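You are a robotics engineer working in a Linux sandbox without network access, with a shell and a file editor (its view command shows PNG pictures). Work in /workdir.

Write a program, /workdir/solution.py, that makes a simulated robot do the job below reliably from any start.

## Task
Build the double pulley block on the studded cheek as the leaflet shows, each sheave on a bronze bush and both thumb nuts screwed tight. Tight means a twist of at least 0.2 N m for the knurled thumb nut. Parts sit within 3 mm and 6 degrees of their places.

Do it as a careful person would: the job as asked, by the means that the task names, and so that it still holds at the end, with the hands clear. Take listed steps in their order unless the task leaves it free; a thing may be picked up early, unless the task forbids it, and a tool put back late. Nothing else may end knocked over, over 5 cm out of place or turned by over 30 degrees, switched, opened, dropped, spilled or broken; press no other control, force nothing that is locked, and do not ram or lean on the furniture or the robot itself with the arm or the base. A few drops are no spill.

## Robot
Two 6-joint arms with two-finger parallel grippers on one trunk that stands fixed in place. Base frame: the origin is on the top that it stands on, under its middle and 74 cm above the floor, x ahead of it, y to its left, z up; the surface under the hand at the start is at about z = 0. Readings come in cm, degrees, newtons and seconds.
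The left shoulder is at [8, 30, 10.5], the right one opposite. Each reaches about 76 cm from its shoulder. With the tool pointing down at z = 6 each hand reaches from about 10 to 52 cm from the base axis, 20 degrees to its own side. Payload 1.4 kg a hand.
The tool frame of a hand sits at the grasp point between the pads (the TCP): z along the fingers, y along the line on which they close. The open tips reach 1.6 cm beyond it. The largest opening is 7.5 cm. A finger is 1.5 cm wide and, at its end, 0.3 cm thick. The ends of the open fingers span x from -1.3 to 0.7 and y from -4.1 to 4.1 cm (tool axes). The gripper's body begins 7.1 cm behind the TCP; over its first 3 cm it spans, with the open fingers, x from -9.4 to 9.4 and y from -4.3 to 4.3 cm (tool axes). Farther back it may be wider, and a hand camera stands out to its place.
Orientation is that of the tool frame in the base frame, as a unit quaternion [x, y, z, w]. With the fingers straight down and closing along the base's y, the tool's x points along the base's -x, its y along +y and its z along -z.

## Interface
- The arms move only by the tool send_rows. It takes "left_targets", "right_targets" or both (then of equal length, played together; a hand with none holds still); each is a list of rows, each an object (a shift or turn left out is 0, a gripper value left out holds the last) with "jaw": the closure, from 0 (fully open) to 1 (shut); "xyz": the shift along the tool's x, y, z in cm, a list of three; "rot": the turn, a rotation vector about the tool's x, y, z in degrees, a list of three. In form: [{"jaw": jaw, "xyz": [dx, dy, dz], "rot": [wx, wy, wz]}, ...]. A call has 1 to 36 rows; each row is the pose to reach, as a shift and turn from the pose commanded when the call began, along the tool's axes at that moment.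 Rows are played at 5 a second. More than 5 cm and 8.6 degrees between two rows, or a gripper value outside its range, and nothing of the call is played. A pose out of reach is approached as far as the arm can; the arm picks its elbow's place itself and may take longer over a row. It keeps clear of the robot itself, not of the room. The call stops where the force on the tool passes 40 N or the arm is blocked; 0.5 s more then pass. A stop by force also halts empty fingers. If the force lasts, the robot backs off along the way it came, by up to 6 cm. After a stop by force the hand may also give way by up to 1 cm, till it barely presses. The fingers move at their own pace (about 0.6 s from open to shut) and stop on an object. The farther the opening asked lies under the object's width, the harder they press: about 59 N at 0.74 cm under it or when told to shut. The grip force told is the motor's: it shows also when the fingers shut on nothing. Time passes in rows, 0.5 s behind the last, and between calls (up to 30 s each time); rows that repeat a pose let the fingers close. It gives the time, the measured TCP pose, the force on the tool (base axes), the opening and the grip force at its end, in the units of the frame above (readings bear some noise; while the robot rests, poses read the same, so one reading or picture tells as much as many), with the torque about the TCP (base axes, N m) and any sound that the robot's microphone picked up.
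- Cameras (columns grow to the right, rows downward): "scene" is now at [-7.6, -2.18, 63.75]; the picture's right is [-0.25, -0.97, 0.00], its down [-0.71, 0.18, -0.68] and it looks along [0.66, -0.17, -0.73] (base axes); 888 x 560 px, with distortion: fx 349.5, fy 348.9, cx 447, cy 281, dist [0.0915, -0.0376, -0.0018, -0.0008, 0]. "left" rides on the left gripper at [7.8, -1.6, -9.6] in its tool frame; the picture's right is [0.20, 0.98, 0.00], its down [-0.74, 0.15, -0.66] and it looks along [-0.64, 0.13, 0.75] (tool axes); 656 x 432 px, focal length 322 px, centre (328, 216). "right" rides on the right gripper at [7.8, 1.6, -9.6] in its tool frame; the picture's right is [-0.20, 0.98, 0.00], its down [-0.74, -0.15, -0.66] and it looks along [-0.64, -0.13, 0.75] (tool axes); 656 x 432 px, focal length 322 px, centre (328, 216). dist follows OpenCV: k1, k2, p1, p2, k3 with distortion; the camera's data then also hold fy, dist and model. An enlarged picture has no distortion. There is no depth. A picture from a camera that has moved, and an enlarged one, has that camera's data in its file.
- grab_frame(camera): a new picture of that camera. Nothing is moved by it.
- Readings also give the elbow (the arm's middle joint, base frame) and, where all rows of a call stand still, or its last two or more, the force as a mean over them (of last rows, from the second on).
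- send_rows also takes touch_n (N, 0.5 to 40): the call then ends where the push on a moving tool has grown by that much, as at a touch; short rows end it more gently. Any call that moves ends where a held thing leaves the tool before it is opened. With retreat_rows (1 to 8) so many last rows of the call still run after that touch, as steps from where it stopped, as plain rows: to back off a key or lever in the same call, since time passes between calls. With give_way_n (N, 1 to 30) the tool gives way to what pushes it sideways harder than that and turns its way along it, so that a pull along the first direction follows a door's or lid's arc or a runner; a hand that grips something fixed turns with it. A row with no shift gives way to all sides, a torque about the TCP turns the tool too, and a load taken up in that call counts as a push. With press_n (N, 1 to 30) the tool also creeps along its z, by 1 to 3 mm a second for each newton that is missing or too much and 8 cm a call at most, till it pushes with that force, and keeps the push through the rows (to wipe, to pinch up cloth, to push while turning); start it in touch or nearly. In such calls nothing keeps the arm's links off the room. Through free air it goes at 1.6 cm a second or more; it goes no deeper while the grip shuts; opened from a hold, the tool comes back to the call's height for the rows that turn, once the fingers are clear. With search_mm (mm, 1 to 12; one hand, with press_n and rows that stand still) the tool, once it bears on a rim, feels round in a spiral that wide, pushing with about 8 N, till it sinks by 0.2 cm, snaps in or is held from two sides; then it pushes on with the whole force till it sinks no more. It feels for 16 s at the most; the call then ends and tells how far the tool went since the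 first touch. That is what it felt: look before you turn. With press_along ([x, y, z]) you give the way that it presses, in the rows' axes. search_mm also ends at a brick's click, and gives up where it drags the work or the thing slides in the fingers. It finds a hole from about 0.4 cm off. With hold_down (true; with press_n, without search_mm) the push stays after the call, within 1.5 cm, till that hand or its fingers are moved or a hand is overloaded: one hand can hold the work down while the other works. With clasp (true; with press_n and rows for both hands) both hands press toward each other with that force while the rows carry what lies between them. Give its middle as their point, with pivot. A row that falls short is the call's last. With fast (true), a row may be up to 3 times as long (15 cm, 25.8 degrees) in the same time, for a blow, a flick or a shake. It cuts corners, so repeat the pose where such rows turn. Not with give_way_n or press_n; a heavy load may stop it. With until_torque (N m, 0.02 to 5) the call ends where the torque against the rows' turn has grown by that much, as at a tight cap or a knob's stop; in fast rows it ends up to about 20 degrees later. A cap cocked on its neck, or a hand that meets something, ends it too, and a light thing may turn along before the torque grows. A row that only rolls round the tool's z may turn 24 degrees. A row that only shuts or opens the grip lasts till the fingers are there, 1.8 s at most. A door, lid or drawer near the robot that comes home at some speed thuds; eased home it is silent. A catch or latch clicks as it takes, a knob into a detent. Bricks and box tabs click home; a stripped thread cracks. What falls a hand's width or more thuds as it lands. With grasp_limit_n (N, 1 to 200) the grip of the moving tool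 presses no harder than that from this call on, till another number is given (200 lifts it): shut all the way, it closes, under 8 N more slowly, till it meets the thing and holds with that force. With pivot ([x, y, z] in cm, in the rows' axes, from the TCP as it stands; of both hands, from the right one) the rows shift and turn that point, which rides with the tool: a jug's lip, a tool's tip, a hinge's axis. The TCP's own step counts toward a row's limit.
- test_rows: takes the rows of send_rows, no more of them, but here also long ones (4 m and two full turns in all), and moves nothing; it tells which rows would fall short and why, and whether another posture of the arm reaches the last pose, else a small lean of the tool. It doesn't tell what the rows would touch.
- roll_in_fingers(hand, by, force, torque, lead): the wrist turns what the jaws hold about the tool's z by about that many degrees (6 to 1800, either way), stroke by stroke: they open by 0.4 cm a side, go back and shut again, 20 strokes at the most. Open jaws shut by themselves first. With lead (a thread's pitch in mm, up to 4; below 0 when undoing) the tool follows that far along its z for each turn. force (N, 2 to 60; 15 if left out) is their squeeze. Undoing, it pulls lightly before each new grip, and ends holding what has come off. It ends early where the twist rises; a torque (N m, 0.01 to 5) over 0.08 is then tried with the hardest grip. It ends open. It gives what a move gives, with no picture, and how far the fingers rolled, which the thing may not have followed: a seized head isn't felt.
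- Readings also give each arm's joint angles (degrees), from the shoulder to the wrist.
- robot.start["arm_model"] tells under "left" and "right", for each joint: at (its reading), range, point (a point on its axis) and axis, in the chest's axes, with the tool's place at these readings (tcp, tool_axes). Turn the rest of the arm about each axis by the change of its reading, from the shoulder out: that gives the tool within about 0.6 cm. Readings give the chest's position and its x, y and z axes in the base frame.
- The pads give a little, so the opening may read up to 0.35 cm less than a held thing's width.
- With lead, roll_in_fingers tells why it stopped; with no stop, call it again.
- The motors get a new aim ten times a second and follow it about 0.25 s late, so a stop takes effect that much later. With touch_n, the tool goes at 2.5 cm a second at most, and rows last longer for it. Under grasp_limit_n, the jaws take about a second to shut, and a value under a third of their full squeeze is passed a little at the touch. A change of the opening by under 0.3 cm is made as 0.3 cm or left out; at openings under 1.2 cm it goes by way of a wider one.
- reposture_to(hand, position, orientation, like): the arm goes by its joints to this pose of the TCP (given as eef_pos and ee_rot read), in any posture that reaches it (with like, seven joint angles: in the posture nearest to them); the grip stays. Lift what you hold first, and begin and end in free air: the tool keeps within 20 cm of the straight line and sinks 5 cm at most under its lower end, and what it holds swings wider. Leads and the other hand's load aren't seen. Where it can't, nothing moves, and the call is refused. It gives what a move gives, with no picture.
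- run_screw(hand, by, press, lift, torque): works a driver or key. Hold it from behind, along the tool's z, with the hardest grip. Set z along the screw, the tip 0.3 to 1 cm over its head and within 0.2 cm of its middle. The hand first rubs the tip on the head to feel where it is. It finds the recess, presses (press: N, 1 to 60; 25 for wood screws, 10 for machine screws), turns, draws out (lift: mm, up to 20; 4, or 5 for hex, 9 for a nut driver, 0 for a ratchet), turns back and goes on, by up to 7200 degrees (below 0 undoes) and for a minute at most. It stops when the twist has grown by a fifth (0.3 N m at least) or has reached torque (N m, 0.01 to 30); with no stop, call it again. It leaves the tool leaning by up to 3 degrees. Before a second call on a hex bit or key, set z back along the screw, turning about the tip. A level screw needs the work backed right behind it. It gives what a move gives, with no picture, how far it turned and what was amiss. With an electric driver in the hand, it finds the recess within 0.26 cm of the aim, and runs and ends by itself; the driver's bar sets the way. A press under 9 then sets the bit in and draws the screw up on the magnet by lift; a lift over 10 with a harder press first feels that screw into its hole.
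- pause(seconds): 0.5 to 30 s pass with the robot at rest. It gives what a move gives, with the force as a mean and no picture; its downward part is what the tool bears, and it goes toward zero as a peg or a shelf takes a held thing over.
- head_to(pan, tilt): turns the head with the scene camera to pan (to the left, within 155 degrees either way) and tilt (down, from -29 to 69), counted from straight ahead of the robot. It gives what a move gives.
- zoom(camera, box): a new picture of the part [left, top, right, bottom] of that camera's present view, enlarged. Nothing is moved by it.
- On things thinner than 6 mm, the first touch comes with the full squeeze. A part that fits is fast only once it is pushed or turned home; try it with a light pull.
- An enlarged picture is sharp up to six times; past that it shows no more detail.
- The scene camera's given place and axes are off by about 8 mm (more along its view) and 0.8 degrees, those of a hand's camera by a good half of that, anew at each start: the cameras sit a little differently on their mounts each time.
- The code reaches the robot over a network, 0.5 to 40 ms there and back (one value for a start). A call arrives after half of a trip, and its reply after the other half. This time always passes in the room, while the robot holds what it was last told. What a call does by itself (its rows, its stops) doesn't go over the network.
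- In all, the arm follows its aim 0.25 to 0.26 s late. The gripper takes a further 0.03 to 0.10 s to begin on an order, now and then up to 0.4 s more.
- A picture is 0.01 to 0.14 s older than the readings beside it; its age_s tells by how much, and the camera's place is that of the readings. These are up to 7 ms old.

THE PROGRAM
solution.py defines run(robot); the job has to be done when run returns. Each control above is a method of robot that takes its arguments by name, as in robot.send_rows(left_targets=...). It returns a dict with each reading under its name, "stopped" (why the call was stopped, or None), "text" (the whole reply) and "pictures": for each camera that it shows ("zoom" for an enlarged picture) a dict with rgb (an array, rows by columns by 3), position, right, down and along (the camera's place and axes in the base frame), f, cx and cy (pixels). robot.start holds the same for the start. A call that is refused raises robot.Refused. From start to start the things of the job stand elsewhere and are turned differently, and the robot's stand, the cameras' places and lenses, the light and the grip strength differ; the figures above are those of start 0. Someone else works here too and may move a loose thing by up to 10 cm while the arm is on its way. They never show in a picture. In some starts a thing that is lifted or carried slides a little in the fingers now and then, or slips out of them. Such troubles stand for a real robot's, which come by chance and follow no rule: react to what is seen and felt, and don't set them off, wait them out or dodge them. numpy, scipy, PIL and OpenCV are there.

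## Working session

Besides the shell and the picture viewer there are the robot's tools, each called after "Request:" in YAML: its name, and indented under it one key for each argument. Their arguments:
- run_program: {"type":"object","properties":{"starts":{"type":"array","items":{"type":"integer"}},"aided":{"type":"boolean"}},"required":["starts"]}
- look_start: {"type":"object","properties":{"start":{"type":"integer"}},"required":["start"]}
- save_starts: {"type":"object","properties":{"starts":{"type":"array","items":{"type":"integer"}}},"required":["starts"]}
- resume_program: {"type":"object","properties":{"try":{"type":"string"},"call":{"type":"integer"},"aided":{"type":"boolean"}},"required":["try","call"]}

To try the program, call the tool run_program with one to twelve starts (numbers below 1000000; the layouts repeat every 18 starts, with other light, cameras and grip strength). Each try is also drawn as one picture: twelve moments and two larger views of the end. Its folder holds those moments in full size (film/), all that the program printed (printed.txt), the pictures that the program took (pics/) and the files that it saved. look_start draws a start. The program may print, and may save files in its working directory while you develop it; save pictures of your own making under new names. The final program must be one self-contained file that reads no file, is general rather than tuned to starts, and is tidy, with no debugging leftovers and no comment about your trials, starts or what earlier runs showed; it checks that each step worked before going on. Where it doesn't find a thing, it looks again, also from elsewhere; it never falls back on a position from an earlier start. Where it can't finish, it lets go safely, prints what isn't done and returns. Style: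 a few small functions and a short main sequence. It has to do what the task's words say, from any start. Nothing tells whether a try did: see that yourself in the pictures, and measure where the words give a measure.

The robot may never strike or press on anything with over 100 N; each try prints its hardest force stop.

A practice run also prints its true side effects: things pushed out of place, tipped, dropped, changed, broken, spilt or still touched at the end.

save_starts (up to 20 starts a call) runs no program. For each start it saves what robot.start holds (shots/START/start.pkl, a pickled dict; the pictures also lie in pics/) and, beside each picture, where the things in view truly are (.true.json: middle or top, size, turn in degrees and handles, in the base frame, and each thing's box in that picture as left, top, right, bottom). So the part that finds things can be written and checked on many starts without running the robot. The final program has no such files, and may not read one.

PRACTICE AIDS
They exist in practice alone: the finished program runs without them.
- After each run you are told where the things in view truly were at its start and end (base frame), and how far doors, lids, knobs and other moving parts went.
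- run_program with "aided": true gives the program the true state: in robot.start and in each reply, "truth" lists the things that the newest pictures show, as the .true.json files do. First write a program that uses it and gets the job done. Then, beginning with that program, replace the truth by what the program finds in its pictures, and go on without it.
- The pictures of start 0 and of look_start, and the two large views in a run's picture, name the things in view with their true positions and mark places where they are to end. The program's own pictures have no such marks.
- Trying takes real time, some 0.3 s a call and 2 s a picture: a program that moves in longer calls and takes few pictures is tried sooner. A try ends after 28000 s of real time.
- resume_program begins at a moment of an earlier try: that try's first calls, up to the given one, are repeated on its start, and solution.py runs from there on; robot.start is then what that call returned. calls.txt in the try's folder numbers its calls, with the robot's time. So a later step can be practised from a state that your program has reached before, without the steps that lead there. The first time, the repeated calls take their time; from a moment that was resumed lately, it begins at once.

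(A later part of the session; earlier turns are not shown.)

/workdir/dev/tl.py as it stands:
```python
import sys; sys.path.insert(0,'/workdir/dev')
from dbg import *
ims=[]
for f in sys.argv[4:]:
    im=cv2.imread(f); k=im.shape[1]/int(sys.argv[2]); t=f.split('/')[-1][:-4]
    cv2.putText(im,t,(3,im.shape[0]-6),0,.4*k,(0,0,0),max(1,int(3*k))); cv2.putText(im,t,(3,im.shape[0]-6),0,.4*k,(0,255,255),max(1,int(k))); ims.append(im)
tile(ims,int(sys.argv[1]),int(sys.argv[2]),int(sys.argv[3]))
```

```bash
cd /workdir; cat dev/harness.py; cat dev/lg.sh dev/sm.sh; W=170 dev/lg.sh 029_start44 560 720
```

```text
"""dev harness: logs to log.txt, saves overlays, checkpoints"""
import os; os.environ['OMP_NUM_THREADS']='1'; os.environ['OPENBLAS_NUM_THREADS']='1'
import sys; sys.path.insert(0,'/workdir/dev')
import lib, dbg, re, traceback, inspect
from dbg import *
cv2.setNumThreads(1)
class S: n=0; t=0.; t0=time.time(); truth={}; k=0; last=None; q=0; r=None
RUN='runs' in os.getcwd()
LOG=open('log.txt','w',buffering=1) if RUN else sys.stdout
def log(*a): print('[%d %.0f]'%(S.n,S.t),*a,file=LOG)
class Rob:
    def __init__(s,r): s.r=r; s.start=r.start; s.Refused=r.Refused
    def __getattr__(s,name):
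        f=getattr(s.r,name)
        def call(**k):
            r=f(**k); S.n+=1; S.t=r.get('time',S.t); S.last=r
            if name=='send_rows': S.r=r
            if r.get('stopped'): log('STOPPED',name,r['stopped'][:150])
            for l in r['text'].split('\n'):
                if re.search('sound|heard|click|thud|crack',l): log('SOUND',l[:150])
                if re.search('short|reach|blocked',l) and name=='send_rows': log('SHORT',l[:330])
            return r
        return call
def caller(n=2): return sys._getframe(n).f_code.co_name
def truth_near(kind,P):
    tr=[t for t in (S.last or {}).get('truth',[]) if NAMES.get(t['name'])==kind]
    return min((true_pose(t) for t in tr),key=lambda T:apart(T,P),default=None)
def rel(hand,thing):
    if not hand.load or thing.kind!='cheek' or hand.load is thing: return ''
    L=hand.pose@hand.held; tb=truth_near('cheek',thing.pose); 
    tr=[true_pose(t) for t in (S.last or {}).get('truth',[]) if NAMES.get(t['name'])==hand.load.kind]
    if tb is None or not tr: return ''
    tl=max(tr,key=lambda T:T[2,3])
    if (tb[:3,0]@thing.pose[:3,0])<0: tb=tb@turn('z',180)
    B=shift(*thing.pose[:3,3])@turn('z',yaw_of(thing.pose))
    e=(inv(tb)@tl)[:3,3]-(inv(B)@L)[:3,3]
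    e=hand.pose[:3,:3].T@B[:3,:3]@e
    dy=((yaw_of(inv(tb)@tl)-yaw_of(inv(B)@L))+90)%180-90
    return 'REL %s %s %.2f %.2f %.2f%s'%(hand.side[0],hand.load.kind.replace(' ','_'),*e,' yaw %.1f'%dy if hand.load.kind in PLATES else '')
def patch():
    fit0=lib.fit
    def fit(view,shape,pose,spread,blockers=(),*a,**k):
        F,q=fit0(view,shape,pose,spread,blockers,*a,**k); best=getattr(view,'best',-1)
        if q>best and RUN and len(blockers):
            view.best=q; S.q=q
            try:
                im=overlay(view,moved(shape,F),blockers,crop=False,text='%d q%.2f'%(S.n,q)); cv2.imwrite('d%04d.jpg'%S.n,im,[1,80])
            except Exception as e: pass
        return F,q
    lib.fit=fit
    sight0=lib.sight
    def sight(bench,hand,thing,*a,**k):
        P=thing.pose; S.q=0
        try: return sight0(bench,hand,thing,*a,**k)
        finally:
            tr=truth_near(thing.kind,thing.pose)
            log(' see',hand.side[0],thing.kind,'q%.2f'%S.q,difference(P,thing.pose),'z%.2f tilt%.1f'%(thing.pose[2,3],tilt_of(thing.pose)),'' if tr is None else 'true%s'%(tr[:2,3]-thing.pose[:2,3]),rel(hand,thing))
    lib.sight=sight
    gl0=lib.glance
    def glance(bench,hand):
        P=bench.block.pose; S.q=0; gl0(bench,hand); L=inv(bench.block.pose)@hand.pose@hand.held
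        log(' glance q%.2f'%S.q,difference(P,bench.block.pose)[:2],'off',L[:3,3],rel(hand,bench.block))
    lib.glance=glance
    hold0=lib.check_hold
    def check_hold(hand,*a,**k):
        P=hand.held; S.q=0
        try: return hold0(hand,*a,**k)
        finally: log(' hold',hand.load.kind,'q%.2f'%S.q,difference(P,hand.held),'op',hand.opening)
    lib.check_hold=check_hold
    seat0=lib.check_seat
    def check_seat(bench,hand,part):
        h=-1
        try: h=seat0(bench,hand,part); return h
        finally: log(' seat',part.kind,'q%.2f'%S.q,'dz %.2f'%(h-part.pose[2,3]))
    lib.check_seat=check_seat
    f0=lib.Hand.move
    def move(self,*poses,**k):
        try: return f0(self,*poses,**k)
        finally:
            r=S.r; log('   mv',self.side[0],len(poses),self.pose[:3,3],'miss',difference(poses[-1],self.pose),'F',r[self.side+'_ft_force'],'Mz',r[self.side+'_moment'][2],'op',self.opening,caller(2) if caller(2) not in('set_opening',) else caller(3))
    lib.Hand.move=move
    g0=lib.choose_grasp
    def choose_grasp(bench,thing,seat):
        h,G=g0(bench,thing,seat); log(' grasp',thing.kind,h.side,thing.pose[:3,3],'tilt%.0f lean%.0f'%(tilt_of(thing.pose),180-tilt_of(G))); return h,G
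    lib.choose_grasp=choose_grasp
    p0=lib.screwing_plan
    def screwing_plan(*a):
        h,rolls,hl,F=p0(*a); log(' plan',h.side,rolls[0],rolls[-1],'lean%.0f'%(180-tilt_of(F)),hl.joints_for(F).round()); return h,rolls,hl,F
    lib.screwing_plan=screwing_plan
    st0=lib.stroke
    def stroke(*a):
        o=st0(*a); log(' stroke %.0f'%o[0],o[1:], 'z%.2f'%a[1][2,3],'from home',a[1][:2,3]-a[2]); return o
    lib.stroke=stroke
    so0=lib.sort_out
    def sort_out(bench,finds,th,wanted):
        T=so0(bench,finds,th,wanted)
        def merit(t): return max([f[0] for f in finds if f[1]==t.kind and apart(f[2],t.pose)<2],default=0)
        txt=(' '.join('%s(%.0f,%.0f,%.1f%s)%.0f'%(t.kind[:2],*t.pose[:3,3],' T%.0f'%tilt_of(t.pose) if tilt_of(t.pose)>8 else '',100*merit(t)) for t in T[1:]))
        if txt!=getattr(S,'sort',''): log(' SORT',txt)
        S.sort=txt; return T
    lib.sort_out=sort_out
    a0=lib.attempt
    def attempt(bench,step):
        i=[s[1] for s in lib.STEPS].index(step); checkpoint(bench,str(i)); log('STEP',i,lib.STEPS[i][0]); return a0(bench,step)
    lib.attempt=attempt
    def pr(*a):
        if a[0]=='Setback:':
            tb=traceback.extract_tb(a[1].__traceback__); log('SETBACK',*([] if isinstance(a[1],Trouble) else ['Error',type(a[1]),tb[-1]]),a[1],'<',' '.join(f.name for f in tb if 'lib' in f.filename))
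        else: log('PRINT',*a)
        print('[%d]'%S.n,*a)
    lib.print=pr
def checkpoint(bench,tag):
    r=bench.robot; bench.robot=None
    for h in bench.hands.values(): h.robot=None
    pickle.dump((bench,S.n),open('cp_%s.pkl'%tag,'wb')); bench.robot=r
    for h in bench.hands.values(): h.robot=r
    log('CHECKPOINT',tag,'real %.0f cpu %.0f'%(time.time()-S.t0,time.process_time()),*[h.offsets.round(1) for h in bench.hands.values()],(bench.hands['left'].base-BASES['left'])[:2].round(1))
def restore(f,robot):
    bench,S.n=pickle.load(open(f,'rb')); bench.robot=robot
    for h in bench.hands.values(): h.robot=robot
    return bench
def go_on(B,first,last=99):
    try:
        for name,step in lib.STEPS[first:last]:
            if not lib.attempt(B,step): break
        checkpoint(B,'end'); lib.clear_hands(B,True)
    except Exception: log(traceback.format_exc()); print('failed',traceback.format_exc()[-300:])
def full(robot):
    patch()
    try: lib.run(Rob(robot))
    except Exception: log(traceback.format_exc()); print('failed',traceback.format_exc()[-300:])
def start_no(): return int(re.search(r'start(\d+)',os.getcwd()).group(1))
#!/bin/bash
# lg.sh run from to [all]
awk -v a=$2 -v b=$3 '{n=substr($1,2)+0; if(n>=a&&n<=b)print}' /workdir/runs/$1*/log.txt | { if [ -z "$4" ]; then grep -v " mv "; else cat; fi; } | sed 's/  */ /g; s/\[ /[/g' | cut -c1-${W:-170}
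#!/bin/bash
# summary of runs: sm.sh 025
for d in /workdir/runs/$1*; do echo "== $(basename $d) $(grep CHECKPOINT $d/log.txt | tail -1 | cut -c1-48) | $(tail -1 $d/log.txt | cut -c1-90)"; grep -E "SETBACK|SOUND|Traceback|Error|STOPPED" $d/log.txt | grep -v "torque grew" | sed 's/attempt //; s/SETBACK //' | cut -c1-${W:-130} | head -${N:-12}; done
[560 734] see r cheek q0.65 [-0.1 0.05 0.03 -0.09 -0.02 0.04] z0.16 tilt0.5 true[-0.38 -0.46] REL r washer -0.25 0.55 0.57
[566 740] glance q0.59 [0.12 -0.16] off [4.85 0.1 8.04] REL r washer -0.23 0.62 0.55
[570 742] glance q0.56 [0.04 0.07] off [4.65 0.01 8.11] REL r washer -0.26 0.61 0.53
[576 751] hold washer q0.70 [0.02 0.2 -0.03 -0.07 -0.66 0.02] op 2.03
[577 751] see r cheek q0.64 [-0.21 0.08 0.01 -0.11 0.14 -0.27] z0.18 tilt0.5 true[-0.34 -0.45] REL r washer -0.25 0.42 0.60
[580 754] glance q0.57 [-0.1 -0.12] off [4.85 -0.06 8.09] REL r washer -0.22 0.41 0.39
[585 757] glance q0.66 [0.14 0.05] off [4.67 0.08 8.06] REL r washer -0.22 0.41 0.51
[590 765] hold washer q0.57 [0.33 0.08 -0.46 -0.88 -0.01 1.22] op 2.03
[591 765] see r cheek q0.65 [0.1 0.02 0.02 0.09 -0.14 0.08] z0.20 tilt0.5 true[-0.47 -0.4 ] REL r washer -0.59 0.32 1.09
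[598 772] glance q0.60 [-0.17 -0.06] off [4.69 -0.15 7.96] REL r washer -0.59 0.31 1.00
[604 776] glance q0.56 [0.11 -0.14] off [4.79 0.08 8.08] REL r washer -0.58 0.33 0.86
[610 780] glance q0.60 [-0.08 0.13] off [4.54 -0.07 8.06] REL r washer -0.56 0.31 0.96
[614 782] glance q0.57 [-0. 0.04] off [4.69 -0.03 8.08] REL r washer -0.66 0.29 0.96
[622 791] see r cheek q0.52 [0.13 0.04 -0.03 -0.1 -0.03 0.15] z0.17 tilt0.4 true[-0.55 -0.41] 
[623 791] seat washer q0.32 dz -7.00
[623 791] SETBACK the washer is not on its seat < attempt add_part confirm check_seat
[661 804] SORT le(58,-0,0.0)0 ch(26,0,0.2)0 ra(58,-34,0.0)0 st(51,-6,0.0)0 nu(53,-45,0.0)145 wa(31,9,0.0)144 nu(32,-10,0.0)135 wa(53,-8,2.2)128
[663 820] see r cheek q0.67 [-0.12 -0.17 -0.08 -0.26 0.01 0.19] z0.09 tilt0.3 true[-0.43 -0.24] 
[664 820] seat washer q0.41 dz -0.19
[664 820] CHECKPOINT 15 real 1461 cpu 261 [-0. -0. -0.3 -1.9 2.7 3.5] [-0. -0.2 0.4 0.8 -1.3 -2.1] [-0.6 -0.3]
[664 820] STEP 15 putting on a washer
[664 820] grasp washer left [30.5 9.35 0. ] tilt0 lean0
[667 838] see l washer q0.83 [0.68 0.18 -0.06 0.18 0.03 -0.02] z-0.06 tilt0.2 true[-0.79 -0.04] 
[667 838] grasp washer left [31.19 9.54 -0.06] tilt0 lean0
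[669 842] see l washer q0.80 [-0.15 -0.1 -0.06 -0.14 -0.15 -0.07] z-0.12 tilt0.1 true[-0.63 0.06] 
[671 843] see l washer q0.89 [0.04 0.01 0.05 0.18 -0.18 -0.07] z-0.07 tilt0.4 true[-0.67 0.05] 
[680 851] hold washer q0.84 [-0.04 -0. -0.05 -0.03 0.84 0.01] op 2.03
[682 856] see l cheek q0.65 [0.23 -0.17 -0.08 -0.11 -0.11 0.72] z0.01 tilt0.2 true[-0.66 -0.07] REL l washer -0.06 0.02 0.05
[684 858] hold washer q0.80 [-0.02 0.01 0.04 -0. -0.2 -0. ] op 2.03
[685 858] see l cheek q0.63 [-0.02 -0.02 0.01 0.14 -0.07 -0.04] z0.02 tilt0.1 true[-0.65 -0.05] REL l washer -0.00 0.01 0.04
[692 864] glance q0.59 [0.06 0.03] off [-4.76 0.16 7.99] REL l washer -0.03 0.08 -0.02
[694 865] glance q0.57 [0.08 0.08] off [-4.77 0.13 8.09] REL l washer -0.01 -0.04 -0.02
[700 869] glance q0.58 [-0.06 -0.05] off [-4.57 -0.01 7.89] REL l washer 0.02 -0.01 -0.01
[706 873] glance q0.57 [-0.02 -0.02] off [-4.75 -0.12 7.98] REL l washer -0.03 0.05 0.07
[710 876] glance q0.60 [-0.06 -0.05] off [-4.63 -0. 8.09] REL l washer -0.03 0.02 -0.01
[715 880] see l cheek q0.64 [-0.04 0.02 -0.01 -0.1 0.09 -0.04] z0.01 tilt0.2 true[-0.62 -0.06] 
[716 880] seat washer q0.90 dz -0.04
[716 880] CHECKPOINT 16 real 1549 cpu 273 [-0. -0.1 -0.2 -1.9 2.6 3.4] [-0. -0.2 0.4 0.8 -1.3 -2.1] [-0.6 -0.3]
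[716 880] STEP 16 putting on a nut
[716 880] grasp nut right [32.14 -9.95 0. ] tilt0 lean0
[720 899] see r nut q0.78 [-0.22 0.38 -0.13 0.37 -0.53 -0.04] z-0.13 tilt0.6 true[-0.42 -0.13] 
```

```bash
cd /workdir; W=170 dev/lg.sh 029_start44 515 562; ls runs/029_start44/d05[3-9]*.jpg runs/029_start44/d06[0-6]*.jpg | tr '\n' ' '
```

```text
[515 682] glance q0.70 [-0.06 0.05] off [-0.07 -0.06 8.05] REL r top_cheek -0.08 0.10 -0.01 yaw -1.1
[520 687] see r cheek q0.81 [0.04 -0.12 -0.01 -0.36 -0.28 0.01] z0.10 tilt0.2 true[-0.28 -0.47] 
[521 687] seat top cheek q0.89 dz -0.04
[521 687] CHECKPOINT 14 real 1199 cpu 236 [-0. -0. -0.3 -1.9 2.7 3.5] [-0. -0.2 0.4 0.8 -1.3 -2.1] [-0.6 -0.3]
[521 687] STEP 14 putting on a washer
[521 687] grasp washer right [49.84 -4.66 1.59] tilt43 lean55
[523 697] see r washer q0.66 [0.25 0.03 0.04 0.74 1.07 -0.32] z1.63 tilt44.6 true[-0.39 0.04] 
[525 698] see r washer q0.82 [0.07 -0.07 -0.03 0.09 0.15 -0.03] z1.60 tilt44.8 true[-0.46 0.11] 
[536 707] hold washer q0.61 [-0.06 -0.09 -0.11 1.45 -0.23 -2.08] op 2.03
[538 713] see r cheek q0.64 [0.13 -0.03 0.04 0.21 0.19 0.29] z0.15 tilt0.5 true[-0.41 -0.44] REL r washer 0.05 0.17 0.05
[541 717] hold washer q0.81 [0.33 -0.35 -0.45 0.35 0.19 -0.48] op 2.03
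[542 717] see r cheek q0.63 [0.12 -0.06 -0.01 0.05 0.12 -0.2 ] z0.14 tilt0.6 true[-0.53 -0.37] REL r washer -0.23 0.52 0.53
[549 723] glance q0.59 [0.01 0.05] off [4.57 -0. 7.91] REL r washer -0.32 0.45 0.58
[553 726] glance q0.61 [-0.06 -0.01] off [4.7 -0.02 8. ] REL r washer -0.30 0.45 0.56
[559 734] hold washer q0.82 [-0. -0.05 -0. 0.2 0.09 -0.28] op 2.03
[560 734] see r cheek q0.65 [-0.1 0.05 0.03 -0.09 -0.02 0.04] z0.16 tilt0.5 true[-0.38 -0.46] REL r washer -0.25 0.55 0.57
runs/029_start44/d0536.jpg runs/029_start44/d0538.jpg runs/029_start44/d0541.jpg runs/029_start44/d0542.jpg runs/029_start44/d0549.jpg runs/029_start44/d0553.jpg runs/029_start44/d0559.jpg runs/029_start44/d0560.jpg runs/029_start44/d0566.jpg runs/029_start44/d0570.jpg runs/029_start44/d0576.jpg runs/029_start44/d0577.jpg runs/029_start44/d0580.jpg runs/029_start44/d0585.jpg runs/029_start44/d0590.jpg runs/029_start44/d0591.jpg runs/029_start44/d0598.jpg runs/029_start44/d0604.jpg runs/029_start44/d0610.jpg runs/029_start44/d0614.jpg runs/029_start44/d0622.jpg runs/029_start44/d0623.jpg runs/029_start44/d0663.jpg runs/029_start44/d0664.jpg runs/029_start44/d0667.jpg runs/029_start44/d0669.jpg 
```

```bash
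cd /workdir; R=runs/029_start44; python3 dev/tl.py 3 520 342 $R/d0525.jpg $R/d0536.jpg $R/d0541.jpg $R/d0549.jpg $R/d0590.jpg $R/d0614.jpg $R/d0623.jpg $R/d0663.jpg $R/d0664.jpg
```

```text
(no output)
```

View /tmp/m.png

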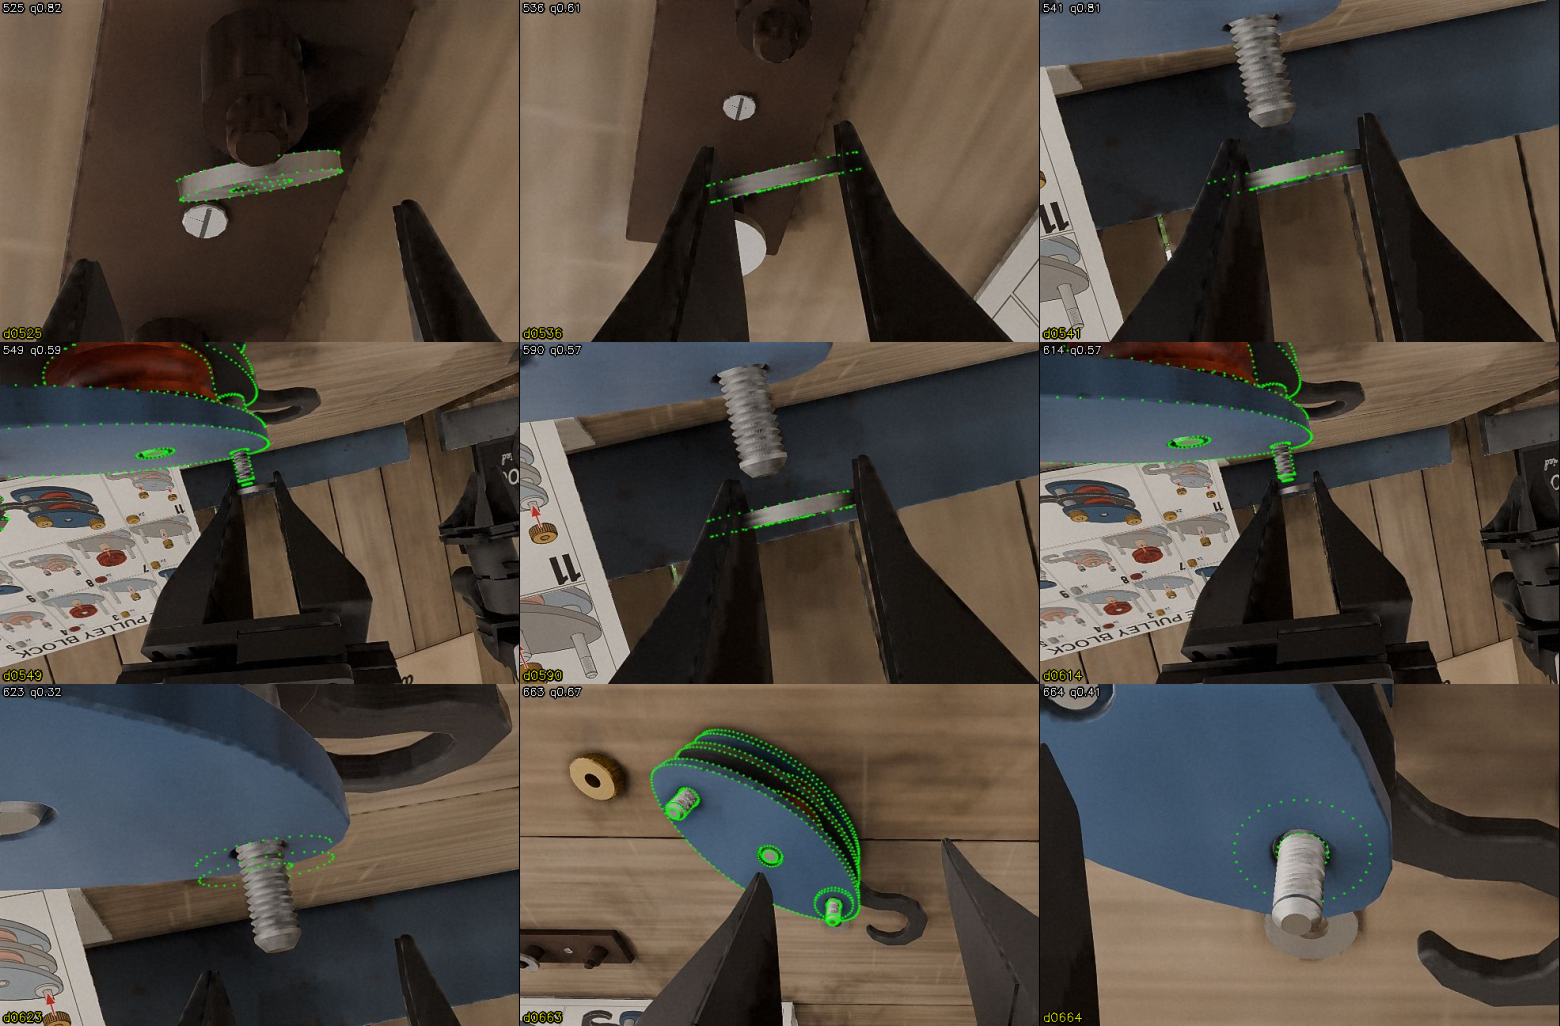

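```bash
cd /workdir; for k in bush sheave spacer "hook plate" "top cheek" washer nut; do echo "$k: $(grep -h " seat $k" runs/02[5-9]*/log.txt | sed -E 's/.*q([0-9.]+) dz (.*)/\1/' | sort -n | tr '\n' ' ')"; echo "   dz: $(grep -h " seat $k" runs/02[5-9]*/log.txt | sed -E 's/.*q([0-9.]+) dz (.*)/\2/' | sort -n | sed -n '1,4p;$p' | tr '\n' ' ') .. $(grep -h " seat $k" runs/02[5-9]*/log.txt | sed -E 's/.*q([0-9.]+) dz (.*)/\2/' | sort -n | tail -4 | tr '\n' ' ')"; done; grep -h -B0 " seat nut" runs/029*/log.txt | cut -c1-60 | paste - - - -
```

```text
bush: 0.74 0.74 0.74 0.75 0.76 0.77 0.78 0.78 0.79 0.79 0.79 0.79 0.80 0.80 0.80 0.80 0.80 0.81 0.81 0.81 0.81 0.81 0.81 0.82 0.82 0.82 0.82 0.83 0.83 0.83 0.85 0.86 0.86 0.87 
   dz: -0.16 -0.11 -0.11 -0.10 0.01  .. -0.01 -0.00 0.01 0.01 
sheave: 0.70 0.71 0.73 0.74 0.74 0.74 0.74 0.75 0.75 0.76 0.76 0.77 0.78 0.78 0.78 0.78 0.79 0.79 0.80 0.80 0.80 0.80 0.80 0.81 0.81 0.82 0.82 0.82 0.82 0.84 0.84 0.84 0.84 
   dz: -0.10 -0.10 -0.09 -0.09 -0.02  .. -0.02 -0.02 -0.02 -0.02 
spacer: 0.69 0.70 0.72 0.74 0.74 0.75 0.75 0.75 0.75 0.75 0.75 0.76 0.76 0.76 0.77 0.77 0.77 0.77 0.78 0.78 0.78 0.78 0.78 0.78 0.78 0.79 0.79 0.79 0.79 0.79 0.79 0.80 0.80 0.80 0.80 0.80 0.80 0.80 0.81 0.81 0.81 0.81 0.82 0.82 0.82 0.82 0.82 0.82 0.83 0.83 0.83 0.83 0.83 0.83 0.83 0.84 0.84 0.84 0.84 0.84 0.85 0.85 0.86 0.86 
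   dz: -0.19 -0.14 -0.13 -0.11 0.09  .. 0.05 0.06 0.07 0.09 
hook plate: 0.65 0.65 0.68 0.69 0.70 0.70 0.72 0.73 0.73 0.73 0.75 0.76 0.76 0.76 0.79 0.79 0.81 
   dz: -0.21 -0.15 -0.12 -0.10 -0.01  .. -0.05 -0.04 -0.04 -0.01 
top cheek: 0.72 0.73 0.77 0.77 0.80 0.83 0.83 0.83 0.83 0.84 0.86 0.86 0.87 0.88 0.89 
   dz: -0.22 -0.15 -0.09 -0.09 -0.00  .. -0.02 -0.02 -0.02 -0.00 
washer: 0.32 0.41 0.75 0.75 0.75 0.76 0.77 0.77 0.78 0.80 0.80 0.80 0.80 0.81 0.82 0.82 0.82 0.83 0.83 0.85 0.85 0.85 0.88 0.89 0.90 0.90 0.91 0.92 
   dz: -7.00 -0.19 -0.11 -0.09 0.05  .. 0.04 0.04 0.05 0.05 
nut: 0.58 0.59 0.59 0.60 0.60 0.61 0.61 0.62 0.62 0.62 0.62 0.63 0.63 0.63 0.64 0.64 0.64 0.65 0.65 0.65 0.65 0.66 0.66 0.66 0.66 0.67 0.67 0.67 0.67 0.67 0.67 0.67 0.67 0.68 0.68 0.68 0.68 0.68 0.69 0.70 0.70 0.72 
   dz: -0.21 -0.15 -0.15 -0.15 0.05  .. 0.02 0.02 0.03 0.05 
[617 823]  seat nut q0.67 dz -0.04	--	[646 861]  seat nut q0.68 dz -0.02	--
[731 1057]  seat nut q0.63 dz -0.15	--	[865 1308]  seat nut q0.59 dz -0.06	--
[654 882]  seat nut q0.68 dz -0.12	--	[682 917]  seat nut q0.66 dz -0.01	--
[861 1196]  seat nut q0.67 dz -0.03	--	[959 1415]  seat nut q0.62 dz -0.07	--
[748 924]  seat nut q0.66 dz 0.02	--	[781 969]  seat nut q0.68 dz -0.06	--
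[873 1169]  seat nut q0.67 dz -0.02	--	[985 1426]  seat nut q0.62 dz -0.08	--
[607 795]  seat nut q0.65 dz -0.01	--	[638 832]  seat nut q0.65 dz -0.07	--
[733 1042]  seat nut q0.62 dz -0.04	--	[862 1292]  seat nut q0.60 dz -0.07	--
[550 729]  seat nut q0.70 dz -0.13	--	[583 771]  seat nut q0.72 dz -0.10	--
[770 1060]  seat nut q0.61 dz -0.11	--	[860 1264]  seat nut q0.66 dz -0.14	
```

```bash
cd /workdir; W=170 dev/lg.sh 029_start50 735 860 | cut -c1-200
```

```text
[739 874] glance q0.61 [-0.03 -0.05] off [-0.01 -0.06 8.05] REL r top_cheek 0.00 -0.02 0.05 yaw -1.1
[744 878] see r cheek q0.59 [-0.23 -0.04 0.1 -0.23 0.04 0.67] z0.17 tilt0.3 true[-0.44 -0.13] 
[745 878] seat top cheek q0.72 dz -0.22
[745 878] CHECKPOINT 14 real 1656 cpu 428 [-0. -0.2 1.2 0.7 3.5 0.4] [-0.1 0.1 -0.1 -1.8 -2. 3.4] [0.6 -0.8]
[745 878] STEP 14 putting on a washer
[745 878] grasp washer right [41.51 -33.41 1.59] tilt44 lean30
[748 888] see r washer q0.95 [0.28 -0.04 -0.24 -0.26 -1.09 -0.95] z1.35 tilt43.1 true[-0.09 0.06] 
[751 890] see r washer q0.76 [0.04 0.12 -0.02 -0.11 -3.06 -2.79] z1.34 tilt42.5 true[-0.13 -0.06] 
[761 898] hold washer q0.74 [0.24 0.01 -0.02 -6.71 -1.18 -3.83] op 2.02
[761 898] SETBACK there is no way to put the washer on < attempt add_part put_on
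[795 906] SORT le(50,-42,0.0)0 ch(19,-1,0.2)0 st(41,-35,0.0)0 ra(28,-60,0.0)0 nu(34,-46,0.0)140 wa(42,-38,2.2)117 nu(20,-58,0.0)0
[796 906] hold washer q0.80 [0.01 0. -0.01 -0.4 -0.07 -0.25] op 2.0
[796 906] SETBACK there is no way to put the washer on < attempt add_part put_on
[836 931] SORT le(50,-42,0.0)0 ch(19,-1,0.2)0 st(41,-35,0.0)0 ra(28,-60,0.0)0 nu(34,-46,0.0)136 wa(42,-38,2.2)117 nu(20,-58,0.0)0 wa(42,-33,1.6 T42)0
[836 931] grasp washer right [42.11 -33.44 1.57] tilt42 lean15
[838 946] see r washer q0.80 [-0.19 0.11 -0.23 -1.61 1.95 1.9 ] z1.34 tilt40.9 true[-0.02 -0.07] 
[841 947] see r washer q0.79 [-0.06 -0.01 -0. 0.8 2.2 1.78] z1.34 tilt42.1 true[0.03 -0.06] 
[849 954] SETBACK the washer is not in the fingers < attempt add_part pick move
```

```bash
cd /workdir; W=190 dev/lg.sh 029_start50 746 761 all; W=190 dev/lg.sh 029_start50 836 852 all; R=runs/029_start50; python3 dev/tl.py 3 520 342 $R/d0748.jpg $R/d0751.jpg $R/d0761.jpg $R/d0796.jpg $R/d0838.jpg $R/d0841.jpg
```

```text
[746 887] mv r 31 [42.21 -34.68 6.34] miss [0.45 -0.16 0.68 0.14 -1.06 -0.47] F [4.9, -0.8, 1.6] Mz -0.02 op 3.64 drive
[747 888] mv r 1 [41.79 -34.59 5.7 ] miss [0.03 -0.06 0.04 0.3 -0.17 -0.19] F [3.3, -1.6, 2.0] Mz -0.04 op 3.64 settle
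[748 888] see r washer q0.95 [0.28 -0.04 -0.24 -0.26 -1.09 -0.95] z1.35 tilt43.1 true[-0.09 0.06] 
[749 889] mv r 1 [41.92 -34.54 5.3 ] miss [-0.04 0.07 -0.36 0.35 0.51 0.46] F [3.6, -1.0, 1.4] Mz 0.0 op 3.64 settle
[750 890] mv r 1 [41.82 -34.58 5.57] miss [-0.14 0.03 -0.09 0.15 0.12 0.08] F [-3.4, 0.5, -1.5] Mz 0.06 op 3.64 settle
[751 890] see r washer q0.76 [0.04 0.12 -0.02 -0.11 -3.06 -2.79] z1.34 tilt42.5 true[-0.13 -0.06] 
[752 891] mv r 1 [41.73 -33.91 2.92] miss [-0.09 -0.12 0. -0.34 0.03 -0.29] F [4.2, -1.3, 0.3] Mz 0.06 op 3.64 pick
[753 892] mv r 1 [41.84 -33.86 2.89] miss [0.02 -0.06 0.26 -0.25 -0.25 0.09] F [-0.8, -1.7, 0.1] Mz -0.05 op 3.64 settle
[754 892] mv r 1 [42.02 -33.68 2.66] miss [0.21 0.11 0.04 -0.24 -0.44 0.23] F [0.6, -0.2, 2.1] Mz 0.03 op 3.64 settle
[755 893] mv r 1 [41.9 -33.75 2.53] miss [0.09 0.05 -0.09 -0. 0.02 -0.1 ] F [-1.1, 0.9, 0.2] Mz 0.04 op 3.64 settle
[756 894] mv r 1 [41.76 -33.83 2.51] miss [-0.05 -0.04 -0.12 0.06 0.28 -0.07] F [-3.5, 1.9, -0.6] Mz -0.06 op 3.64 settle
[757 894] mv r 1 [41.74 -33.78 2.53] miss [-0.07 0.01 -0.09 0.3 0.21 -0.07] F [4.9, -1.1, 1.1] Mz -0.06 op 3.64 settle
[758 896] mv r 2 [41.7 -33.76 2.53] miss [-0.05 0.02 -0. -0.17 0.15 0.01] F [0.3, -0.1, -0.4] Mz 0.02 op 2.02 pick
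[759 897] mv r 1 [41.71 -33.64 3.85] miss [-0.1 0.16 -0.17 0.22 0.26 0.1 ] F [4.2, -1.9, -2.3] Mz 0.01 op 2.02 pick
[760 898] mv r 1 [41.77 -34.5 5.74] miss [0.06 -0.02 0.08 -0.02 -0.09 -0.11] F [6.7, -0.1, 0.6] Mz 0.01 op 2.02 settle
[761 898] hold washer q0.74 [0.24 0.01 -0.02 -6.71 -1.18 -3.83] op 2.02
[761 898] SETBACK there is no way to put the washer on < attempt add_part put_on
[836 931] SORT le(50,-42,0.0)0 ch(19,-1,0.2)0 st(41,-35,0.0)0 ra(28,-60,0.0)0 nu(34,-46,0.0)136 wa(42,-38,2.2)117 nu(20,-58,0.0)0 wa(42,-33,1.6 T42)0
[836 931] grasp washer right [42.11 -33.44 1.57] tilt42 lean15
[837 946] mv r 34 [42.24 -35.99 5.53] miss [-0.11 -0.37 0.01 -0.03 0.15 -0.82] F [4.0, -1.3, 0.1] Mz 0.01 op 3.6 drive
[838 946] see r washer q0.80 [-0.19 0.11 -0.23 -1.61 1.95 1.9 ] z1.34 tilt40.9 true[-0.02 -0.07] 
[839 946] mv r 1 [42.33 -35.26 5.44] miss [-0.06 0.21 -0.09 0.22 -0.25 -0.22] F [-4.8, -0.1, -1.2] Mz -0.01 op 3.6 settle
[840 947] mv r 1 [42.44 -35.35 5.55] miss [0.04 0.12 0.01 0.24 0.22 -0.02] F [-4.3, 2.2, -0.2] Mz -0.02 op 3.6 settle
[841 947] see r washer q0.79 [-0.06 -0.01 -0. 0.8 2.2 1.78] z1.34 tilt42.1 true[0.03 -0.06] 
[842 948] mv r 1 [41.99 -34.27 2.97] miss [-0.08 -0.22 0.17 -0.24 -0.29 0.19] F [-6.6, 2.1, 0.8] Mz -0.01 op 3.6 pick
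[843 949] mv r 1 [42.04 -34.33 2.46] miss [-0.04 -0.28 -0.04 -0.12 -0.08 -0.01] F [-7.8, 2.6, -1.0] Mz 0.04 op 3.6 settle
[844 950] mv r 1 [42.03 -33.98 2.41] miss [-0.04 0.08 -0.09 -0.07 0.17 0.3 ] F [-7.3, 0.3, 0.1] Mz 0.08 op 3.6 settle
[845 951] mv r 1 [42.06 -34.01 2.36] miss [-0.01 0.05 -0.13 -0.08 0.33 0.34] F [-2.6, 0.6, 0.3] Mz 0.01 op 3.6 settle
[846 952] mv r 1 [42.01 -34.09 2.21] miss [-0.07 -0.04 -0.28 0.14 0.17 -0.05] F [-0.7, 0.2, -0.4] Mz -0.02 op 3.6 settle
[847 952] mv r 1 [42. -34.01 2.38] miss [-0.08 0.04 -0.12 0.23 0.43 -0.07] F [-4.3, 1.2, -1.8] Mz 0.01 op 3.6 settle
[848 954] mv r 2 [42.4 -33.98 2.77] miss [0.4 0.03 0.39 -0.08 -1.37 -0.25] F [-0.7, 0.4, -0.2] Mz 0.01 op 0.2 pick
[849 954] mv r 1 [41.97 -33.99 3.76] miss [-0.1 0.06 -0.14 -0.1 0.77 -0.14] F [-3.8, 0.5, -1.0] Mz -0.01 op 0.2 pick
[849 954] SETBACK the washer is not in the fingers < attempt add_part pick move
[850 956] mv r 2 [41.97 -33.98 3.77] miss [-0. 0.01 0.01 0.16 0. -0.01] F [-1.6, 0.4, 0.0] Mz 0.05 op 1.4 clear_hands
[851 957] mv r 1 [45.92 -34.68 9.76] miss [3.95 -0.71 -0.76 -1.97 -9.16 0.12] F [2.2, 0.0, -0.1] Mz -0.02 op 1.4 lift
[852 964] mv r 32 [12.61 -42.04 14.45] miss [-0.13 -0.14 0.35 0.12 -0.12 0.17] F [-0.5, -0.7, 0.0] Mz 0.05 op 1.4 drive
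```

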